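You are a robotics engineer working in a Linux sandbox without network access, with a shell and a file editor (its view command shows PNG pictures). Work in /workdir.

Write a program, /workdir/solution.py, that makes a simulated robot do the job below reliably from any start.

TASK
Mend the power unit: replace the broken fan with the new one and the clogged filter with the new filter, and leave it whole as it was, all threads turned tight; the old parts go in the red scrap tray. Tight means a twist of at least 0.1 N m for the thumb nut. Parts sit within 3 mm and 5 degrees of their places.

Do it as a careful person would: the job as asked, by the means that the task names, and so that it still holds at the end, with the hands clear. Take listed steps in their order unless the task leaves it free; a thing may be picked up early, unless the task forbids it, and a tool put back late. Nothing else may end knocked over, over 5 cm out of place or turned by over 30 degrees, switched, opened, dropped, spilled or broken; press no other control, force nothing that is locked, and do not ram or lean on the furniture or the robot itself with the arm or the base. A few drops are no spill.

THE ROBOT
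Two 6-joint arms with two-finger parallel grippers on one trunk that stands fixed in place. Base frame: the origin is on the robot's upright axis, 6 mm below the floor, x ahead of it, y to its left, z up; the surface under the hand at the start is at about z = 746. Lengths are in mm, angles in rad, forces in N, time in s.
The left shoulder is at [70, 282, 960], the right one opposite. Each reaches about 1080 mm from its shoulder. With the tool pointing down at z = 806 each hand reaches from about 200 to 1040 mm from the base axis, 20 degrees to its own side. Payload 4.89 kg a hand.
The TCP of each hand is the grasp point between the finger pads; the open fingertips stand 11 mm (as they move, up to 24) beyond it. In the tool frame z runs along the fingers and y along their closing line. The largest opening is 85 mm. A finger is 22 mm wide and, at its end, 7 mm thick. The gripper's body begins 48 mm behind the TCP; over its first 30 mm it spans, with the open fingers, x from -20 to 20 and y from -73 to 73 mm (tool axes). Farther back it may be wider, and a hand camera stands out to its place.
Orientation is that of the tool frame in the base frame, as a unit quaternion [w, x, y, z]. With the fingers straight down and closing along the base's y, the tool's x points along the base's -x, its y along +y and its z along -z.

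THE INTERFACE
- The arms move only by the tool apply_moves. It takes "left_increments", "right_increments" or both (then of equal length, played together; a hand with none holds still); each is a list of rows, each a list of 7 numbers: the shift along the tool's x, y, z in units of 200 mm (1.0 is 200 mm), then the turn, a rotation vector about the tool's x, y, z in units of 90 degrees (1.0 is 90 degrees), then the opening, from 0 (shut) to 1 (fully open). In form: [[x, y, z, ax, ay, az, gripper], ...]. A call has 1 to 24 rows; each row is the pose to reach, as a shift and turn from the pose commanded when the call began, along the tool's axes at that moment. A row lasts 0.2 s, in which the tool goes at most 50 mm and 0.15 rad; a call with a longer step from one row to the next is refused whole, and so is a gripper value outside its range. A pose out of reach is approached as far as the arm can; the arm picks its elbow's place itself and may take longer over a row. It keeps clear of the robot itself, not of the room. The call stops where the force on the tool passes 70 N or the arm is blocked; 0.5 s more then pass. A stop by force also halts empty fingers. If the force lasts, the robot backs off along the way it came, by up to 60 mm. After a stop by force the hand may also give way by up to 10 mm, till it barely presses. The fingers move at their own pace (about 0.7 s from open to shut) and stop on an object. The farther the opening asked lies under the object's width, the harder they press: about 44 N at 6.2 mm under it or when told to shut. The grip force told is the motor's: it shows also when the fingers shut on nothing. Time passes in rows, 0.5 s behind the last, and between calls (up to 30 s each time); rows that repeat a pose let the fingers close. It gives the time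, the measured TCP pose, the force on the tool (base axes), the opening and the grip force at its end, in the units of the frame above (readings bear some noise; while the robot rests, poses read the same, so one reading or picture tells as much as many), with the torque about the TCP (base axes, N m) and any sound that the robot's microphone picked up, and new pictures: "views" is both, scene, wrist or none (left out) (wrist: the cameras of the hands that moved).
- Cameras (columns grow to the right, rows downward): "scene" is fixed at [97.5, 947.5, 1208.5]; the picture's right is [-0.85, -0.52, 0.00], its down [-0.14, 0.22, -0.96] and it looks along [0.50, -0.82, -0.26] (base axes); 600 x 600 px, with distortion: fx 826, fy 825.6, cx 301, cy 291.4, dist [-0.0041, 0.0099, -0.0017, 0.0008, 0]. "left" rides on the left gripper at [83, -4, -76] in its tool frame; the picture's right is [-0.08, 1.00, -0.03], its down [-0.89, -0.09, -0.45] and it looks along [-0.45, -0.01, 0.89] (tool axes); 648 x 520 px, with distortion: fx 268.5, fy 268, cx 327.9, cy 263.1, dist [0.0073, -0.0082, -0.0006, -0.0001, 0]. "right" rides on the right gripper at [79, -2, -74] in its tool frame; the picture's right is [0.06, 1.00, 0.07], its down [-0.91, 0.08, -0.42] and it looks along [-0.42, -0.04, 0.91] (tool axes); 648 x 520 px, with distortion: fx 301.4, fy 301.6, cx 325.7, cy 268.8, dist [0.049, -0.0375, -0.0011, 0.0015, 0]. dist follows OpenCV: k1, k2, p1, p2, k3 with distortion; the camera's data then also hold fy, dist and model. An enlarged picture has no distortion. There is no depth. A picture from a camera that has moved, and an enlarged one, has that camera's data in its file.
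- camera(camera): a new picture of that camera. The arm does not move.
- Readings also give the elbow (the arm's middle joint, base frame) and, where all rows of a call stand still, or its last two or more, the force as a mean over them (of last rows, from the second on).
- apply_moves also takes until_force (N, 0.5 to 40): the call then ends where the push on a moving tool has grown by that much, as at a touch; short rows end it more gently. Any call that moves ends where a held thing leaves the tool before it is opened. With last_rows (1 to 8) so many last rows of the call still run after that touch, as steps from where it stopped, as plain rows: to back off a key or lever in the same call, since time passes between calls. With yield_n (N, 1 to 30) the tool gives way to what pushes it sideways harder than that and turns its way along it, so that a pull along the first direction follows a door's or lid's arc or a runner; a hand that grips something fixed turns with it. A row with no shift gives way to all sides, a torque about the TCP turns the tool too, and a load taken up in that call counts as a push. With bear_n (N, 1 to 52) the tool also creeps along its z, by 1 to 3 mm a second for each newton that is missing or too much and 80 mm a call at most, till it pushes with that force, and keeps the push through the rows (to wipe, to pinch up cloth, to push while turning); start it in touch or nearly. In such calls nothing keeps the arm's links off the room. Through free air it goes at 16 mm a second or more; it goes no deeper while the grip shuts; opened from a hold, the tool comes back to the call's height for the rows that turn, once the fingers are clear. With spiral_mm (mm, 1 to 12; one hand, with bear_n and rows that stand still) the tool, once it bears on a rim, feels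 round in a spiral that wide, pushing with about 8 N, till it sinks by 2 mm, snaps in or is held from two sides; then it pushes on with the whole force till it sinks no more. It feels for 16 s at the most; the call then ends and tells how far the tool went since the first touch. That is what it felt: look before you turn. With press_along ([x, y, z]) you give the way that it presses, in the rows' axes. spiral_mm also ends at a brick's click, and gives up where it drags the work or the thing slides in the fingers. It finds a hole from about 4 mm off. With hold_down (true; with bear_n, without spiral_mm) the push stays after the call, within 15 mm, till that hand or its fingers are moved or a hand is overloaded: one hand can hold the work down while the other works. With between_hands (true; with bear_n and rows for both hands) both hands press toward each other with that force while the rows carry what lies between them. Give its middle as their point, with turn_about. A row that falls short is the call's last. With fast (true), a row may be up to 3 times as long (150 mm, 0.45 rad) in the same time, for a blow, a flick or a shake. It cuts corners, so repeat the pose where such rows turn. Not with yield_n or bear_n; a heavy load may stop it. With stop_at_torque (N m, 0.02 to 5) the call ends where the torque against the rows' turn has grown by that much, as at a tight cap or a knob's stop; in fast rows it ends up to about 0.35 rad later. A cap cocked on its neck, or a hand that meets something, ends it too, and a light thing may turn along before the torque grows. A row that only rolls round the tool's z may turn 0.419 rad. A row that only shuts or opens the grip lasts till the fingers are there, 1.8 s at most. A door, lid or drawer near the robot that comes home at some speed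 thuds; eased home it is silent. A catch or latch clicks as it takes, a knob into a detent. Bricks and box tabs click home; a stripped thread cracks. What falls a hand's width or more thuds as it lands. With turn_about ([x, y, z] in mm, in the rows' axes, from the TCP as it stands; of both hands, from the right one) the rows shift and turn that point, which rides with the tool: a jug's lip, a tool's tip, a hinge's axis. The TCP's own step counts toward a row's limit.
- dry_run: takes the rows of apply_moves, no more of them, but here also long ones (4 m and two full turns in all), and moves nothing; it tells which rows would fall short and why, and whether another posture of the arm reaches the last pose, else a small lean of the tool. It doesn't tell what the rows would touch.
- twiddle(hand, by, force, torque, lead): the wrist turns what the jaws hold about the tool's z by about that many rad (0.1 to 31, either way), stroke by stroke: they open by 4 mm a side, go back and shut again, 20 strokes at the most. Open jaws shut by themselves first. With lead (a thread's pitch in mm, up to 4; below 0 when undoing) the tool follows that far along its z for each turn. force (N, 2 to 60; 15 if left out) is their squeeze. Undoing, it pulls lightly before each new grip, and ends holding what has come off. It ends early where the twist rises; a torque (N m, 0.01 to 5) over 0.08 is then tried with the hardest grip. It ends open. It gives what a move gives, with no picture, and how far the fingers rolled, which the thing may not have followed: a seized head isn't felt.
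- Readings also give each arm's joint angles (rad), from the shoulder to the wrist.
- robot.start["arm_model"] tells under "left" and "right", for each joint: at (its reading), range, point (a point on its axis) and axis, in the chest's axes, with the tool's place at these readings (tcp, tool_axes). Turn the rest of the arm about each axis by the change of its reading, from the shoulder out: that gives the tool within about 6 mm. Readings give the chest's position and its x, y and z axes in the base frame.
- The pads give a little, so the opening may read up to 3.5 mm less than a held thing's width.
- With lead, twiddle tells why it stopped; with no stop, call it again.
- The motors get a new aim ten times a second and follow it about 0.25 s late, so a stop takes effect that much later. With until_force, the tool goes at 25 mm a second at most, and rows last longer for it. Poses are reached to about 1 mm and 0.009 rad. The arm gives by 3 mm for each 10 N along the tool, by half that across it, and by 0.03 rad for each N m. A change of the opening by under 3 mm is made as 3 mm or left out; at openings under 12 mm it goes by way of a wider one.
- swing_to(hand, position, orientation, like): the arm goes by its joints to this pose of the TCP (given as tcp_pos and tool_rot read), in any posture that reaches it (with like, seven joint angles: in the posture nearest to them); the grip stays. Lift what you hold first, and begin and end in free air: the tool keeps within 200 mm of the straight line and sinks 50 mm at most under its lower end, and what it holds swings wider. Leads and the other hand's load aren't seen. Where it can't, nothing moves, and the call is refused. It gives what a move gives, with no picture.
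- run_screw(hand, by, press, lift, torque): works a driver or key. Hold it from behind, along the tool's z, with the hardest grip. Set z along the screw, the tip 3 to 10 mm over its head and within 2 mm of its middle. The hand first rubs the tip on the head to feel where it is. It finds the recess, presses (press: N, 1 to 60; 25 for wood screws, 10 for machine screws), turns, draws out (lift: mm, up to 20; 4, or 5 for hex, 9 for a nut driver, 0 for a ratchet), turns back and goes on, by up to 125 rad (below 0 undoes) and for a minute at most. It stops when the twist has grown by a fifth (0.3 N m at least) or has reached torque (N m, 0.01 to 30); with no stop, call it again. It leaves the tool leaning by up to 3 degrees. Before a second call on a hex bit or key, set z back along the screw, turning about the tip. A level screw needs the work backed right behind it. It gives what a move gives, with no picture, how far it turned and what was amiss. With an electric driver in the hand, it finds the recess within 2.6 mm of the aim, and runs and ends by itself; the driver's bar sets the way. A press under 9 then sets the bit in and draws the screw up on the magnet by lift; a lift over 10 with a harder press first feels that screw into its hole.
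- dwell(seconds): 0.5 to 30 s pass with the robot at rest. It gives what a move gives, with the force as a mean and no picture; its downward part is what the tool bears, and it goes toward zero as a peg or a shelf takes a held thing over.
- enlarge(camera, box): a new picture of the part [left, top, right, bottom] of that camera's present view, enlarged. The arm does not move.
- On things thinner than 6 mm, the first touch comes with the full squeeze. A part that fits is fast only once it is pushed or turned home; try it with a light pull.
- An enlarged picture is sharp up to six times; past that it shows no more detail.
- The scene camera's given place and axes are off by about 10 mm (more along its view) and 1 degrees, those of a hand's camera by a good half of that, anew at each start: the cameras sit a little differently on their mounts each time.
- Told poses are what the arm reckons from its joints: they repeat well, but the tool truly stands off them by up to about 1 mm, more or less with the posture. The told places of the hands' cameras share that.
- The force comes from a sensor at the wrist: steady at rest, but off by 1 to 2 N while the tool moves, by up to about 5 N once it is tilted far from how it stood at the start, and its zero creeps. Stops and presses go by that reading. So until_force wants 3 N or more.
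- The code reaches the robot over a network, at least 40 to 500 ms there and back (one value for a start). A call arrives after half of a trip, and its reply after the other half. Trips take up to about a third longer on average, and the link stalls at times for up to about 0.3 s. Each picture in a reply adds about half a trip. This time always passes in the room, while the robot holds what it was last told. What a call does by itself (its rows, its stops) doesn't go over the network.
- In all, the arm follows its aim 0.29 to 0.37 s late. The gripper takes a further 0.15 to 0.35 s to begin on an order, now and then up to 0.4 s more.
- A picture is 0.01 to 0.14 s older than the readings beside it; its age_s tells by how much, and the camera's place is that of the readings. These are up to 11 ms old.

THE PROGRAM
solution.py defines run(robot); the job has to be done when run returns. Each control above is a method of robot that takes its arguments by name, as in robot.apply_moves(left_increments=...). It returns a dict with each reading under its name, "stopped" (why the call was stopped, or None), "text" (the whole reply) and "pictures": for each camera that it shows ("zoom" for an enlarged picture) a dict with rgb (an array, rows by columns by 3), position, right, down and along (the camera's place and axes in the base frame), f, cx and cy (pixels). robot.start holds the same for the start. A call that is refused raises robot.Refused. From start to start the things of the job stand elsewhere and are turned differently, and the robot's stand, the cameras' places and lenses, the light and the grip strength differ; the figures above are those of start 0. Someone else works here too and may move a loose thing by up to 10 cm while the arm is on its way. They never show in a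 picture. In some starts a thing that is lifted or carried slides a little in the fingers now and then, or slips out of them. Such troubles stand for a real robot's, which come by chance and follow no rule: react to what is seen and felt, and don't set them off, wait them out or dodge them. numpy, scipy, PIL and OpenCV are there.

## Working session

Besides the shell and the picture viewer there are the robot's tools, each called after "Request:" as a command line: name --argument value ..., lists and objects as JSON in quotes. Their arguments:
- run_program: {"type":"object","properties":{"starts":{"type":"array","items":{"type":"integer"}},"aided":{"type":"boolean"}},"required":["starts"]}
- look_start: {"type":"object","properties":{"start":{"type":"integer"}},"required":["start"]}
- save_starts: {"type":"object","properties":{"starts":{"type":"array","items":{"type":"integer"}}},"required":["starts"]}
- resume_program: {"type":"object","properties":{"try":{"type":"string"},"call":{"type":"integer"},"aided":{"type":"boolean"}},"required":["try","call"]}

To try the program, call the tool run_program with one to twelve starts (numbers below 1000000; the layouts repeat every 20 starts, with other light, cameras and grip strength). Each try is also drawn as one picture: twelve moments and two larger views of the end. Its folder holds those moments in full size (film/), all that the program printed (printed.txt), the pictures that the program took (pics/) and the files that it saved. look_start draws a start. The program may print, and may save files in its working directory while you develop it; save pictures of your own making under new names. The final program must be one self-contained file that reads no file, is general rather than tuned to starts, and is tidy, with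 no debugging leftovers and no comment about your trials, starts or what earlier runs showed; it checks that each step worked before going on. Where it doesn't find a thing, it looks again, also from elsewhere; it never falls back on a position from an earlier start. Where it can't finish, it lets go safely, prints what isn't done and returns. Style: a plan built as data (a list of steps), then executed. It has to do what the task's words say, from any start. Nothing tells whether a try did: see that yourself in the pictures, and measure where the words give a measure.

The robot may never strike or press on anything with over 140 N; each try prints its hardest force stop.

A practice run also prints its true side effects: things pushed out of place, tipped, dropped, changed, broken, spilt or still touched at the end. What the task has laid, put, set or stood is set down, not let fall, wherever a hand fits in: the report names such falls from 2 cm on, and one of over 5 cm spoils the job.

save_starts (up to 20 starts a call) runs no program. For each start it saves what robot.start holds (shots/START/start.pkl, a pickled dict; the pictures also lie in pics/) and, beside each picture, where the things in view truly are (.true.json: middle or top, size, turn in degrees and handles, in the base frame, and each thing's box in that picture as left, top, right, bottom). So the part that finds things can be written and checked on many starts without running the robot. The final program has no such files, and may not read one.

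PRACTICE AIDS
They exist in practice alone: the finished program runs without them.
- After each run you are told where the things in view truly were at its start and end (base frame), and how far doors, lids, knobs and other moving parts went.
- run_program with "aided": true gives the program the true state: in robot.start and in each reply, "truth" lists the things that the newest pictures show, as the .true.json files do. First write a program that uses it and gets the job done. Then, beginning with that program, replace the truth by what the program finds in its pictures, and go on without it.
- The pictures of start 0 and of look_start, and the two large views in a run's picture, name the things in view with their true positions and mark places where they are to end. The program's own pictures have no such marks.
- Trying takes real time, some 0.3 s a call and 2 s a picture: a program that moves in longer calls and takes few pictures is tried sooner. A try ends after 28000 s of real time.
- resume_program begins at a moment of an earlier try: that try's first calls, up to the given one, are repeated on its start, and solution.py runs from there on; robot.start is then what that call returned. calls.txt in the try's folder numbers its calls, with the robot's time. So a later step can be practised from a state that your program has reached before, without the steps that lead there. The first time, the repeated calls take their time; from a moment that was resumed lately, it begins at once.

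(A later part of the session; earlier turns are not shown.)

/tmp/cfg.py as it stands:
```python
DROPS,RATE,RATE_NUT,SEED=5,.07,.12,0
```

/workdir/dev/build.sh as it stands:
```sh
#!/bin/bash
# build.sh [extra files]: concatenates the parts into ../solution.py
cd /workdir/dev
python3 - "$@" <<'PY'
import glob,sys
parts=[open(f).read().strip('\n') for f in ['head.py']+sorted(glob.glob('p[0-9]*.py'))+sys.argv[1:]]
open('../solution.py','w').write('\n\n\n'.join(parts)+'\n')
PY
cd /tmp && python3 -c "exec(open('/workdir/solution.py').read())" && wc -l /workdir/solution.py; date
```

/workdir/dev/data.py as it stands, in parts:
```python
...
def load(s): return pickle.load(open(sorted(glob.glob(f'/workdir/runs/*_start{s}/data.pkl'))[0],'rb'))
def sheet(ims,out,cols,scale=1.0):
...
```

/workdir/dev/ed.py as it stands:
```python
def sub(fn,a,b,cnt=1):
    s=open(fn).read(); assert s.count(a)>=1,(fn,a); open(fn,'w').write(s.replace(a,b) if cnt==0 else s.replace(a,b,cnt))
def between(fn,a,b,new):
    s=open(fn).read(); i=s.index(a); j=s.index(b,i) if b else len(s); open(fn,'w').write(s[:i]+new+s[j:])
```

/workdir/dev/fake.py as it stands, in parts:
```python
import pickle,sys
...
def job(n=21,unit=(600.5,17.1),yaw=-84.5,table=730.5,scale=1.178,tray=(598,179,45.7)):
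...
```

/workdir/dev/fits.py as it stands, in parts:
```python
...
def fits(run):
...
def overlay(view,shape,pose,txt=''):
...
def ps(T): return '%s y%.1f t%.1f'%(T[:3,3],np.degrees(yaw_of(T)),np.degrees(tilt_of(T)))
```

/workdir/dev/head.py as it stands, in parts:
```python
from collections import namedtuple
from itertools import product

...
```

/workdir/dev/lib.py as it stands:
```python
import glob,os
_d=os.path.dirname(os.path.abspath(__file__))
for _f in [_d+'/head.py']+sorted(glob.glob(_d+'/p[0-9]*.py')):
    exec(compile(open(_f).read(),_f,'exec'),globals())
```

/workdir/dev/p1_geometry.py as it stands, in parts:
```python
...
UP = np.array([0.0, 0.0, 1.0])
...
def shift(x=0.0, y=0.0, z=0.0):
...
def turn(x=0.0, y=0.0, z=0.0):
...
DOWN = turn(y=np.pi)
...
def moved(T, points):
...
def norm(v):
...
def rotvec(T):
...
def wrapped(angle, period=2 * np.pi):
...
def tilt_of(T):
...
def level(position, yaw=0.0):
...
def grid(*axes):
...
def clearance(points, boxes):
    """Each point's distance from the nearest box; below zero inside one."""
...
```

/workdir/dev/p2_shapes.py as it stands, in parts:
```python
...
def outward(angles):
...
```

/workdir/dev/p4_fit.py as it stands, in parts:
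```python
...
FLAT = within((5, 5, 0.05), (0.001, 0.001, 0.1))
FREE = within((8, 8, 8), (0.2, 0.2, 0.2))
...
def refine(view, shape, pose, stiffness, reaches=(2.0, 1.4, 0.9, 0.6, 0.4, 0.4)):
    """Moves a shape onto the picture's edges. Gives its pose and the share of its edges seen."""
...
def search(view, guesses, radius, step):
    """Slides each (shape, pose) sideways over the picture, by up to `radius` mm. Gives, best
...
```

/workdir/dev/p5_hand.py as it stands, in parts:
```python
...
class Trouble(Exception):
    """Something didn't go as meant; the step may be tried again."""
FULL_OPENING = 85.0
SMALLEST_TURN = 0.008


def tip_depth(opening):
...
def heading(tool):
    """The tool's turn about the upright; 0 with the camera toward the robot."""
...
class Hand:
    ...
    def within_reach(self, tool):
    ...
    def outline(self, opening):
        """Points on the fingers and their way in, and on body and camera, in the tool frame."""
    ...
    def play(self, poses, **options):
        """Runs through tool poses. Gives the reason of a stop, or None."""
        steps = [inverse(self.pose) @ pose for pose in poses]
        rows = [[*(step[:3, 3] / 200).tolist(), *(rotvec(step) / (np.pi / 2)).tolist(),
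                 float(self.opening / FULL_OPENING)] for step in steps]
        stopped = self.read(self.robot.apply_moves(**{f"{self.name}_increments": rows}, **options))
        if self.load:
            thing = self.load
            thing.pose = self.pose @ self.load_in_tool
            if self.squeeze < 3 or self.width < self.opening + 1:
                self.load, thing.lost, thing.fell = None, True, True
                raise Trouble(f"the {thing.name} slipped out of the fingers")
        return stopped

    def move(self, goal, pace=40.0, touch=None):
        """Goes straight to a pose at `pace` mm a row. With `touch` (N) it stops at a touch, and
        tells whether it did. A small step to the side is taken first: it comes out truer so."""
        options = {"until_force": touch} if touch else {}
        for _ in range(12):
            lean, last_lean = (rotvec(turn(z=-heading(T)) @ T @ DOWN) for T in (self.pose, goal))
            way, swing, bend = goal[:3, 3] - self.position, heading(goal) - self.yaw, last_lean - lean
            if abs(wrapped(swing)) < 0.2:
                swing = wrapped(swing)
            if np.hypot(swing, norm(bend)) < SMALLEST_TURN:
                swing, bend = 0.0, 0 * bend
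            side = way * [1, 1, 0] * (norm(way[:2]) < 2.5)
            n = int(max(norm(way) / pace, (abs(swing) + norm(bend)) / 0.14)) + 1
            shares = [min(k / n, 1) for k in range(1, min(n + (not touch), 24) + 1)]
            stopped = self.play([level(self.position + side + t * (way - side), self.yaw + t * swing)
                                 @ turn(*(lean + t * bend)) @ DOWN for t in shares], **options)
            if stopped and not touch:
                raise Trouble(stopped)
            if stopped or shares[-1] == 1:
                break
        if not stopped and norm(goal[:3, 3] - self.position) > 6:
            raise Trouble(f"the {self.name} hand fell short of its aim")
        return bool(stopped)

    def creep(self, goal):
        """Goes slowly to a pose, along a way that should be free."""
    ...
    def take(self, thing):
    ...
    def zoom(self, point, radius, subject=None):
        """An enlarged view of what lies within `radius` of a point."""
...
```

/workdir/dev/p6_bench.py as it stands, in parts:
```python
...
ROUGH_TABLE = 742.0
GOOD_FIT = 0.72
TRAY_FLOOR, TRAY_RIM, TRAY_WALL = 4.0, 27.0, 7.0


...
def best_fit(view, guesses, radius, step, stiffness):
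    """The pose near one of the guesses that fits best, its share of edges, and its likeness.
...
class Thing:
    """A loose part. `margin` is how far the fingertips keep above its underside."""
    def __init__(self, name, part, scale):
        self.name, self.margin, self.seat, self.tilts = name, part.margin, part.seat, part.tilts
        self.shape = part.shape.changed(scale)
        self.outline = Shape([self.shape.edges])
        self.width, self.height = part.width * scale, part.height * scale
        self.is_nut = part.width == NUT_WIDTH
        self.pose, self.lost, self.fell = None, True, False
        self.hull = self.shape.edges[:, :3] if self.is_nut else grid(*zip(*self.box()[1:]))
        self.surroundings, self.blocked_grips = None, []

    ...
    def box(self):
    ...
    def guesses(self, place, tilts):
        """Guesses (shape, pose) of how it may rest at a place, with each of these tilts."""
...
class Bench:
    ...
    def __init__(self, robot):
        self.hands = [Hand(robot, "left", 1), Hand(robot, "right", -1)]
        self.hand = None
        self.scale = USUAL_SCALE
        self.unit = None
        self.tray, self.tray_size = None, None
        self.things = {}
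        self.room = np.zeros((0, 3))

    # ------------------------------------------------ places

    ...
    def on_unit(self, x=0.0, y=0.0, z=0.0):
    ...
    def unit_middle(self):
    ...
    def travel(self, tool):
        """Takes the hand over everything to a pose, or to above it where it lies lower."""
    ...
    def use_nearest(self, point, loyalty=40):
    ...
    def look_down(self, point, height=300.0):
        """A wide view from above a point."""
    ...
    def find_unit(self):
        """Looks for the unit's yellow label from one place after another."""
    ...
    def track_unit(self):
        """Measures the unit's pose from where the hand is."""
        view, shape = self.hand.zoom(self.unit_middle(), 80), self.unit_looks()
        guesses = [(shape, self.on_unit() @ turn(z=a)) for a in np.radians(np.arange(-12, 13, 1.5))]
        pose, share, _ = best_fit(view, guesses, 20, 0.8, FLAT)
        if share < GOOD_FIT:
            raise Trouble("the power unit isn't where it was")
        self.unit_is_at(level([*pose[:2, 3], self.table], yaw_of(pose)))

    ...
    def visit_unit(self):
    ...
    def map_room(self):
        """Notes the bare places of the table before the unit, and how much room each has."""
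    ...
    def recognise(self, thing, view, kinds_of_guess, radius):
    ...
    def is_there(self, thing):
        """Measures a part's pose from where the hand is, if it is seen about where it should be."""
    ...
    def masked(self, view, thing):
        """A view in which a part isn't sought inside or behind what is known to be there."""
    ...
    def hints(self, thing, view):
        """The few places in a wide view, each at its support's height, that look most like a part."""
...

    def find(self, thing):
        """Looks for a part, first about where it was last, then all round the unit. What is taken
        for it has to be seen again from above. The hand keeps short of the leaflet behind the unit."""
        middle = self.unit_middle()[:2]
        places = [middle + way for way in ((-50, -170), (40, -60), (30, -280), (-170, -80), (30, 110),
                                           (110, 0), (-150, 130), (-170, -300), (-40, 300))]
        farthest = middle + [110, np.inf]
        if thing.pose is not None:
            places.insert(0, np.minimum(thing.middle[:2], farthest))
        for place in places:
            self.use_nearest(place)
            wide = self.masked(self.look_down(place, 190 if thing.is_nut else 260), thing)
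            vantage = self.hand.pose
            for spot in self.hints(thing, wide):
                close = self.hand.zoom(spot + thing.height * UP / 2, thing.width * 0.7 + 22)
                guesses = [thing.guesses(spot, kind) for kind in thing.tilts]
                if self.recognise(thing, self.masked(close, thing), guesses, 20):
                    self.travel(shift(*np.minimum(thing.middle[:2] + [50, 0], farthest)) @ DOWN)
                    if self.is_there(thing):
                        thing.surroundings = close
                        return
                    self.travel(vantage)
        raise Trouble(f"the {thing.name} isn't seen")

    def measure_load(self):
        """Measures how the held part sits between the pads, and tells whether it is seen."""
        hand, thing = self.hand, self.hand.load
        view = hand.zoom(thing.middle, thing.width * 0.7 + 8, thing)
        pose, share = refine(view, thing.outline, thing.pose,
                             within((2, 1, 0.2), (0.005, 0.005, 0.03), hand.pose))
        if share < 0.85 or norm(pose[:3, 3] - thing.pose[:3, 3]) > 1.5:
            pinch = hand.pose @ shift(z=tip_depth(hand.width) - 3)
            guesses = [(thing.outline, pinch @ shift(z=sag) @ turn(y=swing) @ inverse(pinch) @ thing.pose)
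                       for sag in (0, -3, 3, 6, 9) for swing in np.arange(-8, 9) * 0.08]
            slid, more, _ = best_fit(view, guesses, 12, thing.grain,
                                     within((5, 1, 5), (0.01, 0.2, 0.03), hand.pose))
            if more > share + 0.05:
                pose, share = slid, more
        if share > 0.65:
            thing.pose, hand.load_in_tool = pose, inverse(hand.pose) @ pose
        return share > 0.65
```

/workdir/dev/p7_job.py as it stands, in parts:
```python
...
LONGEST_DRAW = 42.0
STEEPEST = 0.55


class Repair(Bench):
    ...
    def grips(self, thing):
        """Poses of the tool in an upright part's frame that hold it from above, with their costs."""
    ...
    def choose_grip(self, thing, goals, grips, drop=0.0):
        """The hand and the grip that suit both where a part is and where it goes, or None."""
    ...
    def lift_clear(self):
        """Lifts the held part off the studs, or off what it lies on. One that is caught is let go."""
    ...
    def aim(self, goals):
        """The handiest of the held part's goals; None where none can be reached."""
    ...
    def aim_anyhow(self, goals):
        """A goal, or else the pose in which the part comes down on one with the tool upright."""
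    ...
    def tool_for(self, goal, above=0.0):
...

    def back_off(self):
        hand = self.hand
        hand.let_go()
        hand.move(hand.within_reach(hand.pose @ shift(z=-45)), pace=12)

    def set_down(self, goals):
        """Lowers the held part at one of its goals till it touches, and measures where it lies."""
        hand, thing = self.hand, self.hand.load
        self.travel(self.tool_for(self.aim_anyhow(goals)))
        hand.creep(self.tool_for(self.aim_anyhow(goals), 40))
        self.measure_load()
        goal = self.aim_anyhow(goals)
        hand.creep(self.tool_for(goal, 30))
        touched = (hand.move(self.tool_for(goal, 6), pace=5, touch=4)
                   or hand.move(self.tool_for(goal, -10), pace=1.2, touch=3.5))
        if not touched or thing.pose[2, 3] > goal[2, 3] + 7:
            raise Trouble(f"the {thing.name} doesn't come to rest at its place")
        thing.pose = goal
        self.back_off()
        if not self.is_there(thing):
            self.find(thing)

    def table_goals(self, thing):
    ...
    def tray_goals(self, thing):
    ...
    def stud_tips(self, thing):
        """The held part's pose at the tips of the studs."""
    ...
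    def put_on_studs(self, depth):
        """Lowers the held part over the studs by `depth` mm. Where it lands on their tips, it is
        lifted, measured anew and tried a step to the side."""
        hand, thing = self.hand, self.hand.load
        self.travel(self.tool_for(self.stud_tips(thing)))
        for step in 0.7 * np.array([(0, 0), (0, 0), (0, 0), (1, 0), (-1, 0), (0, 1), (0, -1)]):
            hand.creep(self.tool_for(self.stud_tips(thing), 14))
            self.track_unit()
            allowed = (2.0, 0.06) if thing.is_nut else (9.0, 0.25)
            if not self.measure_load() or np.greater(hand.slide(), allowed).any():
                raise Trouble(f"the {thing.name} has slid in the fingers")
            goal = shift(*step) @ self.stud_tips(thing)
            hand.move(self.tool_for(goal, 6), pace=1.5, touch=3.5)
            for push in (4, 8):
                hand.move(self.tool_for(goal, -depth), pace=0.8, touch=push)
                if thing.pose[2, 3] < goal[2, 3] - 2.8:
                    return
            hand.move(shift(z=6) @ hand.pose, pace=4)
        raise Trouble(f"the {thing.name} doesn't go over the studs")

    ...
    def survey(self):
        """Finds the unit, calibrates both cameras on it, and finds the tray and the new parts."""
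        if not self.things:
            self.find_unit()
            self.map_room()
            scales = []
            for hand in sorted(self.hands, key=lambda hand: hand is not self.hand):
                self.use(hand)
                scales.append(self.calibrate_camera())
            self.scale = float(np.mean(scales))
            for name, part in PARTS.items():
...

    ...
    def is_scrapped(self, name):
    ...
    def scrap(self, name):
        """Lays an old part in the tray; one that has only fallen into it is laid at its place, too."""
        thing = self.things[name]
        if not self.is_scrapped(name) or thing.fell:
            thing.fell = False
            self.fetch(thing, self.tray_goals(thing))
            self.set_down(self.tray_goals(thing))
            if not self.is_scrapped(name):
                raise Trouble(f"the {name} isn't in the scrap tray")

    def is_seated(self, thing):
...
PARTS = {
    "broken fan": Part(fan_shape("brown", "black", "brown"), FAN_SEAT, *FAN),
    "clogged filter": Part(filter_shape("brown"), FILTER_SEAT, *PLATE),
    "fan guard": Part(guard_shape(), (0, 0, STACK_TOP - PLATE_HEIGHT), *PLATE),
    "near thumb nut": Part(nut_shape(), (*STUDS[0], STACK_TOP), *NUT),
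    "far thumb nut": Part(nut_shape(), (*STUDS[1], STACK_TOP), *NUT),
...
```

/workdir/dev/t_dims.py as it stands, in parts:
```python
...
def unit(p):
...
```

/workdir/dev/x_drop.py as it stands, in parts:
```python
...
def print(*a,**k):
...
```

```bash
cd /workdir/runs; grep -B4 -A14 "isn't where" 017_start213/log.txt | grep -E 'FIT.*recog|SEEN|!!!' | cut -c1-170; ls 017_start218/pics/*left.png | sed -n 1,20p | xargs -n1 basename | tr '\n' ' '; sed -n '514,516p' 017_start203/calls.txt | cut -c1-400; grep -A8 'fell short' 017_start203/log.txt | cut -c1-150
```

```text
   FIT #345 recognise<is_there<measure [504.1  43.2 739.2] y160.4 t3.0 share 0.20 like 0.03
   NOT SEEN far thumb nut [([468.0, -39.0, 747.0], 144.0, 90), ([553.0, 94.0, 747.0], 76.0, 0)]
!!! screw on the far thumb nut: the far thumb nut isn't where it was
   FIT #361 recognise<find<located [552.5  93.7 740.6] y-0.1 t0.2 share 0.97 like 0.67
   FIT #451 recognise<is_there<measure [503.5  78.6 747.2] y-106.3 t97.4 share 0.62 like 0.32
   NOT SEEN near thumb nut [([507.0, 88.0, 747.0], 74.0, 90), ([666.0, 45.0, 843.0], 59.0, 0)]
!!! screw on the near thumb nut: the near thumb nut isn't where it was
   FIT #466 recognise<find<located [505.6  87.7 742.3] y0.1 t3.3 share 0.55 like 0.36
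   FIT #466 recognise<find<located [509.8  95.8 734.7] y-95.5 t51.8 share 0.58 like 0.35
000_left.png 003_left.png 007_left.png 059_left.png 062_left.png 135_left.png 137_left.png 156_left.png 162_left.png 166_left.png 171_left.png 173_left.png 184_left.png 187_left.png 192_left.png 196_left.png 201_left.png 203_left.png 214_left.png 217_left.png 514 1406.9 s apply_moves
515 1408.7 s apply_moves
516 1413.4 s apply_moves
!!! screw on the near thumb nut: the left hand fell short of its aim
#516 t1413 l _dplay<move<travel [ 480.2  480.4 1051. ] y0.0 t0.6 F [ 0.6 -1.1  0.5] w 39.2 0.0 
#517 t1417 r _dplay<move<travel [ 801.7  -59.4 1031.3] y-0.2 t0.1 F [ 0.5 -0.1 -0.1] w 85.2 0.1 
   FIT #519 find_unit<recover [845.7 -37.1 731.9] y-97.0 t0.7 share 0.98 like 0.46
#520 t1420 r _dplay<move<travel [845.1 -49.5 881. ] y-6.7 t0.2 F [ 0.3 -0.1  0.3] w 85.2 0.0 
   FIT #521 track_unit<visit_unit<recover [845.1 -37.8 732. ] y-97.1 t0.0 share 0.96 like 0.48
#522 t1422 r _dplay<move<travel [ 732.3  -59.  1032.6] y-0.5 t0.4 F [ 0.6  0.1 -0.6] w 85.2 0.1 
#524 t1426 r _dplay<move<travel [ 480.6 -480.3 1050.7] y-0.0 t0.3 F [ 0.6  0.2 -0.2] w 85.2 0.1 
#525 t1430 l _dplay<move<travel [886.9 171.8 992.6] y-0.1 t0.5 F [ 0.4 -0.6  0.9] w 85.2 0.0 
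```

```bash
cd /workdir/runs; grep '^#515' 017_start203/log.txt; grep -E 'FIT #4(4[0-9]|5[01]) |#4(49|50) ' 017_start213/log.txt | cut -c1-150; ls 017_start213/fit_044*; python3 ../dev/mont.py /tmp/m.png 2 0.9 017_start218/pics/156_left.png 017_start213/fit_0451.jpg
```

```text
#515 t1409 l _dplay<move<travel [675.6 -84.9 880.9] y-99.2 t49.7 F [2.4 1.7 0.6] w 39.2 0.1 
   FIT #445 recognise<find<located [663.9  45.  837.7] y-7.1 t0.6 share 0.92 like 0.61
   FIT #446 recognise<find<located [506.3  88.2 740.8] y0.1 t7.5 share 0.67 like 0.29
   FIT #446 recognise<find<located [503.6  84.3 741.6] y59.8 t32.2 share 0.73 like 0.36
   FIT #446 recognise<find<located [504.7  80.2 755.6] y78.6 t94.3 share 0.89 like 0.44
   FIT #448 recognise<is_there<find [503.8  80.3 754.2] y79.8 t93.9 share 0.88 like 0.36
#449 t1264 l _dplay<move<travel [516.6 123.6 895.7] y-105.5 t34.1 F [0.3 1.5 1.5] w 40.1 0.1 
#450 t1269 l _dplay<move<creep [516.5 124.3 804.4] y-105.5 t34.1 F [-0.2  1.5  1.8] w 40.1 0.1 
   FIT #451 recognise<is_there<measure [503.5  78.6 747.2] y-106.3 t97.4 share 0.62 like 0.32
017_start213/fit_0445.jpg
017_start213/fit_0446.jpg
017_start213/fit_0448.jpg
```

View /tmp/m.png

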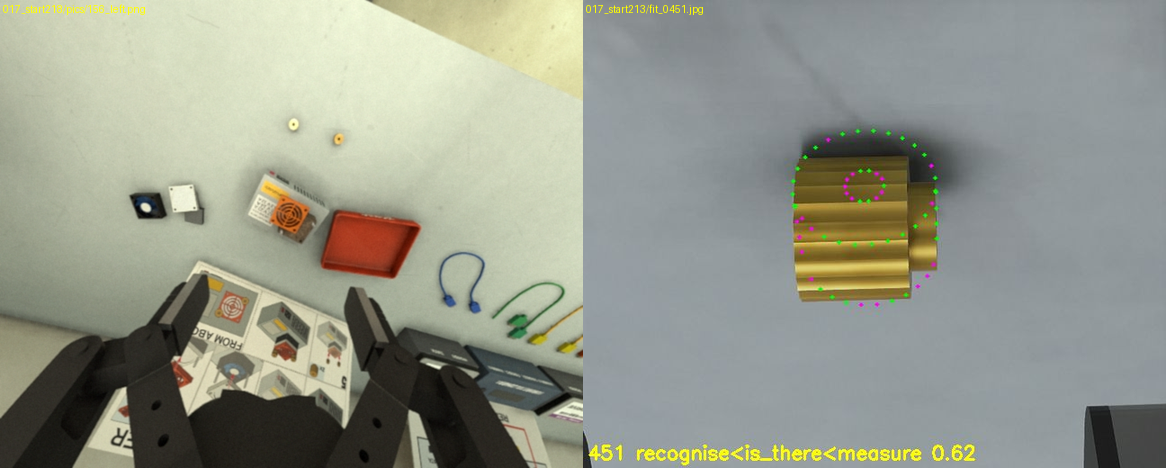

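```bash
cd /workdir/dev; cat > /tmp/t.py <<'E'
import sys; sys.path.insert(0,'/workdir/dev')
from fits import *
from data import sheet
F={f['n']:f for f in fits('/workdir/runs/017_start213')}
t=Thing('n',PARTS['near thumb nut'],1.26); ims=[]
for n in (446,448):
    f=F[n]; spot=np.array([507,88,739.4]); v=f['view']
    G=t.guesses(spot,(np.pi/2,))
    g=[x[1:] for x in search(v,G,20,.5)[:50]]; R=search(v,g,12,.5)
    out=[]
    for k,(m,s,p) in enumerate(R[:24]):
        q,sh=refine(v,s,p,FREE); out.append((k,round(np.degrees(np.arctan2(p[1,2],p[0,2]))),round(m,2),round(float(sh),2)))
        if k<3: ims.append(overlay(v,s,q,'%d %.2f'%(k,sh)))
    print(n,out)
sheet(ims,'/tmp/m.png',3,.6)
E
python3 /tmp/t.py
```

```text
446 [(0, -102, 0.45, 0.82), (1, -108, 0.45, 0.85), (2, 162, 0.43, 0.86), (3, 72, 0.43, 0.89), (4, -18, 0.38, 0.73), (5, 168, 0.38, 0.86), (6, -114, 0.38, 0.85), (7, 60, 0.37, 0.51), (8, 66, 0.37, 0.56), (9, 78, 0.36, 0.79), (10, -12, 0.35, 0.73), (11, -90, 0.34, 0.55), (12, 54, 0.34, 0.5), (13, -120, 0.34, 0.51), (14, -96, 0.34, 0.62), (15, 156, 0.33, 0.89), (16, -24, 0.31, 0.75), (17, -84, 0.31, 0.72), (18, 84, 0.31, 0.53), (19, -144, 0.3, 0.34), (20, 90, 0.29, 0.53), (21, 174, 0.29, 0.86), (22, 96, 0.29, 0.55), (23, 150, 0.27, 0.77)]
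448 [(0, 162, 0.5, 1.0), (1, 168, 0.47, 1.0), (2, -102, 0.45, 0.79), (3, -108, 0.41, 0.92), (4, -18, 0.41, 0.82), (5, 72, 0.4, 0.89), (6, 78, 0.39, 0.87), (7, -12, 0.39, 0.82), (8, -120, 0.37, 0.58), (9, 66, 0.37, 0.6), (10, 60, 0.37, 0.45), (11, 90, 0.36, 0.59), (12, 156, 0.36, 1.0), (13, 96, 0.34, 0.59), (14, -114, 0.33, 0.92), (15, -90, 0.33, 0.71), (16, 84, 0.31, 0.77), (17, -96, 0.31, 0.74), (18, -126, 0.31, 0.5), (19, -24, 0.31, 0.8), (20, 174, 0.3, 0.95), (21, -84, 0.29, 0.56), (22, 0, 0.29, 0.59), (23, 180, 0.28, 0.59)]
```

```bash
cd /workdir/dev && cat > /tmp/e.py <<'E'
import sys; sys.path.insert(0,'/workdir/dev')
from ed import *
sub('head.py',"from itertools import product","from itertools import groupby, product")
f='p5_hand.py'
sub(f,"self.load, thing.lost, thing.fell = None, True, True","self.load, thing.lost = None, True")
between(f,"    def move(self, goal","        if not stopped and norm(goal",'''    def way_to(self, goal, pace):
        """Poses along the straight way to a goal, `pace` mm apart at most. A small step to the
        side is taken first: it comes out truer so."""
        lean, last_lean = (rotvec(turn(z=-heading(T)) @ T @ DOWN) for T in (self.pose, goal))
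        way, swing, bend = goal[:3, 3] - self.position, heading(goal) - self.yaw, last_lean - lean
        if abs(wrapped(swing)) < 0.2:
            swing = wrapped(swing)
        if np.hypot(swing, norm(bend)) < SMALLEST_TURN:
            swing, bend = 0.0, 0 * bend
        side = way * [1, 1, 0] * (norm(way[:2]) < 2.5)
        n = int(max(norm(way) / pace, (abs(swing) + norm(bend)) / 0.14)) + 1
        return [level(self.position + side + t * (way - side), self.yaw + t * swing)
                @ turn(*(lean + t * bend)) @ DOWN for t in np.arange(1, n + 1) / n]

    def move(self, goal, pace=40.0, touch=None):
        """Goes straight to a pose at `pace` mm a row. With `touch` (N) it stops at a touch, and
        tells whether it did."""
        for _ in range(12):
            way = self.way_to(goal, pace)
            stopped = self.play(way[:ROWS], until_force=touch) if touch else self.play((way + way[-1:])[:ROWS])
            if stopped and not touch:
                raise Trouble(stopped)
            if stopped or len(way) <= ROWS:
                break
''')
sub(f,"SMALLEST_TURN = 0.008\n","SMALLEST_TURN = 0.008\nROWS = 24\n")
f='p6_bench.py'
sub(f,"self.pose, self.lost, self.fell = None, True, False","self.pose, self.lost = None, True")
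sub(f,'''        self.room = np.zeros((0, 3))
''','''        self.room = np.zeros((0, 3))
        self.searches = 0
''')
sub(f,'''        """Measures the unit's pose from where the hand is."""''','''        """Measures the unit's pose from where the hand is. A fallen part may hide some of it."""''')
sub(f,'''        pose, share, _ = best_fit(view, guesses, 20, 0.8, FLAT)
        if share < GOOD_FIT:
''','''        pose, share = max(best_fit(view, guesses, 20, 0.8, FLAT)[:2],
                          refine(view, shape, self.on_unit(), FLAT), key=lambda fit: fit[1])
        if share < 0.58:
''')
between(f,"    def find(self, thing):","    def measure_load",'''    def is_near(self, thing, spot):
        """Measures a part's pose if it is seen resting near a spot, in whichever way."""
        view = self.hand.zoom(spot + thing.height * UP / 2, thing.width * 0.7 + 22)
        thing.surroundings = self.masked(view, thing)
        return self.recognise(thing, view, [thing.guesses(spot, kind) for kind in thing.tilts], 20)

    def find(self, thing):
        """Looks for a part, first about where it was last, then all round the unit, and each time
        from a little elsewhere. What is taken for it has to be seen again from nearby. The hand
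        keeps short of the leaflet behind the unit."""
        self.searches += 1
        middle, aside = self.unit_middle()[:2], 20 * outward(2.4 * self.searches)[:2]
        places = [middle + way for way in ((-50, -170), (40, -60), (30, -280), (-170, -80), (30, 110),
                                           (110, 0), (-150, 130), (-170, -300), (-40, 300))]
        farthest = middle + [110, np.inf]
        if thing.pose is not None:
            places.insert(0, thing.middle[:2])
        for place in np.minimum(places + aside, farthest):
            self.use_nearest(place)
            wide = self.masked(self.look_down(place, 190 if thing.is_nut else 260), thing)
            vantage = self.hand.pose
            for spot in self.hints(thing, wide):
                if not self.is_near(thing, spot):
                    continue
                self.travel(shift(*np.minimum(thing.middle[:2] + aside + [40, 0], farthest)) @ DOWN)
                if self.is_there(thing):
                    if tilt_of(thing.pose) > STEEPEST:
                        self.is_near(thing, np.array([*thing.middle[:2], thing.lowest(thing.pose)]))
                    return
                self.travel(vantage)
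        raise Trouble(f"the {thing.name} isn't seen")

''')
sub(f,"GOOD_FIT = 0.72\n","GOOD_FIT = 0.72\nSTEEPEST = 0.55  # a part that is tilted by more has fallen over\n")
f='p7_job.py'
sub(f,"STEEPEST = 0.55\n","CARRYING_HEIGHTS = (43.0, 72.0, 118.0, 140.0)  # of a load's lowest point over the table\n")
sub(f,'''        """Lays an old part in the tray; one that has only fallen into it is laid at its place, too."""
        thing = self.things[name]
        if not self.is_scrapped(name) or thing.fell:
            thing.fell = False
''','''        if not self.is_scrapped(name):
            thing = self.things[name]
''')
sub(f,'''    def back_off(self):''','''    def carry(self, goal):
        """Takes the load to above a goal, in steps as low as the things on the way allow."""
        hand, thing = self.hand, self.hand.load
        tool, obstacles, lowest = self.tool_for(goal), self.obstacles(thing), CARRYING_HEIGHTS[0]
        bulk = moved(hand.load_in_tool, grid(*np.linspace(*thing.box()[1:], 6).T))
        points = np.vstack([*hand.outline(hand.width), bulk])

        def lifted(pose, height):
            return shift(z=self.table + height - thing.lowest(pose @ hand.load_in_tool)) @ pose

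        def least_height(pose):
            return max([lowest] + [higher for height, higher in zip(CARRYING_HEIGHTS, CARRYING_HEIGHTS[1:])
                                   if clearance(moved(lifted(pose, height), points), obstacles).min() < 9])

        if abs(hand.yaw) > 2.5:
            hand.move(level(hand.position + 5 * UP, heading(tool)) @ DOWN)
        way = [hand.pose, *hand.way_to(tool, 6)]
        heights = [least_height(pose) for pose in way]
        for height, stretch in groupby(range(len(way) - 1), lambda k: max(heights[k:k + 2])):
            stretch = list(stretch)
            start, end = (hand.within_reach(lifted(way[k], height)) for k in (stretch[0], stretch[-1] + 1))
            hand.creep(start)
            if height == lowest:
                hand.creep(end)
            else:
                hand.move(end, pace=20)

    def back_off(self):''')
sub(f,'''        self.travel(self.tool_for(self.aim_anyhow(goals)))
        hand.creep(self.tool_for(self.aim_anyhow(goals), 40))
''','''        self.carry(self.aim_anyhow(goals))
''')
sub(f,"        self.travel(self.tool_for(self.stud_tips(thing)))\n","        self.carry(self.stud_tips(thing))\n")
sub(f,'''            self.find_unit()
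            self.visit_unit()
            self.map_room()
''','''            self.use_nearest(self.unit_middle())
            try:
                self.visit_unit()
            except Trouble:
                self.find_unit()
                self.visit_unit()
            self.map_room()
''')
E
python3 /tmp/e.py; ./build.sh; cat > /tmp/t.py <<'E'
import sys,time; sys.path.insert(0,'/workdir/dev')
from fake import *
from fits import ps
j=job(); h=j.hand=j.hands[0]
def mv(goal,pace=40,touch=None):
    h.pose=goal; h.yaw=heading(goal); h.load.pose=goal@h.load_in_tool; print('  ',ps(goal@DOWN),pace,touch,'low %.0f'%(h.load.lowest(h.load.pose)-j.table)); return False
h.move=mv
for name in ('near thumb nut','far thumb nut','fan guard','clogged filter','broken fan'):
    t=j.things[name]; goals=j.tray_goals(t) if name[0] in 'cb' else j.table_goals(t)
    j.hands=[h]; hand,grip=j.choose_grip(t,goals,j.grips(t)); h.pose=t.pose@grip; h.yaw=heading(h.pose); h.width=t.width; h.take(t); print(name)
    t0=time.time(); j.lift_clear(); g=j.aim(goals); j.carry(g); print(time.time()-t0); t.pose=g; h.load=None
t=j.things['fan guard']; hand,grip=j.choose_grip(t,[j.on_unit(*t.seat)],j.grips(t)); h.pose=t.pose@grip; h.yaw=heading(h.pose); h.take(t); j.lift_clear(); j.carry(j.stud_tips(t))
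E
python3 /tmp/t.py
```

```text
1672 /workdir/solution.py
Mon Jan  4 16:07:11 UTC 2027
near thumb nut
   [579.93  34.05 860.71] y5.5 t0.0 4 8 low 103
   [579.93  34.05 875.7 ] y5.5 t0.0 10 7 low 118
   [554.76  24.85 875.7 ] y4.3 t0.0 20 None low 118
   [554.76  24.85 829.7 ] y4.3 t0.0 10 7 low 72
   [529.59  15.65 829.7 ] y3.1 t0.0 20 None low 72
   [529.59  15.65 800.7 ] y3.1 t0.0 10 7 low 43
   [466.66  -7.35 800.7 ] y-0.0 t0.0 10 7 low 43
0.08849239349365234
far thumb nut
   [621.07   0.15 860.71] y5.5 t0.0 4 8 low 103
   [621.07   0.15 875.7 ] y5.5 t0.0 10 7 low 118
   [553.61  32.19 875.7 ] y3.0 t0.0 20 None low 118
   [553.61  32.19 829.7 ] y3.0 t0.0 10 7 low 72
   [531.12  42.87 829.7 ] y2.2 t0.0 20 None low 72
   [531.12  42.87 800.7 ] y2.2 t0.0 10 7 low 43
   [472.66  70.65 800.7 ] y-0.0 t0.0 10 7 low 43
0.09905004501342773
fan guard
   [600.5   17.1  856.99] y5.5 t0.0 4 8 low 103
   [600.5   17.1  871.98] y5.5 t0.0 10 7 low 118
   [543.5  -17.73 871.98] y3.5 t0.0 20 None low 118
   [543.5  -17.73 825.98] y3.5 t0.0 10 7 low 72
   [521.58 -31.13 825.98] y2.7 t0.0 20 None low 72
   [521.58 -31.13 796.98] y2.7 t0.0 10 7 low 43
   [442.66 -79.35 796.98] y-0.0 t0.0 10 7 low 43
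0.08310484886169434
clogged filter
   [600.5   17.1  856.99] y5.5 t0.0 4 8 low 103
   [600.5   17.1  871.98] y5.5 t0.0 10 7 low 118
   [587.91  83.6  871.98] y24.9 t0.0 20 None low 118
   [587.91  83.6  825.98] y24.9 t0.0 10 7 low 72
   [583.42 107.34 825.98] y31.8 t0.0 20 None low 72
   [583.42 107.34 796.98] y31.8 t0.0 10 7 low 43
   [574.42 154.84 796.98] y45.7 t0.0 10 7 low 43
0.06206679344177246
broken fan
   [600.5   17.1  859.59] y5.5 t0.0 4 8 low 103
   [600.5   17.1  874.58] y5.5 t0.0 10 7 low 118
   [606.94  73.95 874.58] y17.8 t0.0 20 None low 118
   [606.94  73.95 828.58] y17.8 t0.0 10 7 low 72
   [610.45 104.96 828.58] y24.5 t0.0 20 None low 72
   [610.45 104.96 799.58] y24.5 t0.0 10 7 low 43
   [621.58 203.16 799.58] y45.7 t0.0 10 7 low 43
0.07533121109008789
   [442.66 -79.35 765.98] y-0.0 t0.0 4 8 low 12
   [442.66 -79.35 796.98] y-0.0 t0.0 10 7 low 43
   [521.58 -31.13 796.98] y2.7 t0.0 10 7 low 43
   [521.58 -31.13 825.98] y2.7 t0.0 10 7 low 72
   [558.72  -8.43 825.98] y4.0 t0.0 20 None low 72
   [558.72  -8.43 871.98] y4.0 t0.0 10 7 low 118
   [600.5   17.1  871.98] y5.5 t0.0 20 None low 118
```

```bash
cd /workdir/dev && cat > /tmp/e.py <<'E'
import sys; sys.path.insert(0,'/workdir/dev')
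from ed import *
f='p7_job.py'
between(f,"            start, end = (hand.within_reach","    def back_off",'''            for k in (stretch[0], stretch[-1] + 1):
                pose = hand.within_reach(lifted(way[k], height))
                if min(height, thing.lowest(thing.pose) - self.table) < lowest + 10:
                    hand.creep(pose)
                else:
                    hand.move(pose, pace=20)

''')
E
python3 /tmp/e.py; echo 'DROPS,RATE,RATE_NUT,SEED=5,.035,.05,1' > /tmp/cfg.py; ./build.sh x_log.py /tmp/cfg.py x_drop.py
```

```text
1766 /workdir/solution.py
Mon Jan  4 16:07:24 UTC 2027
```

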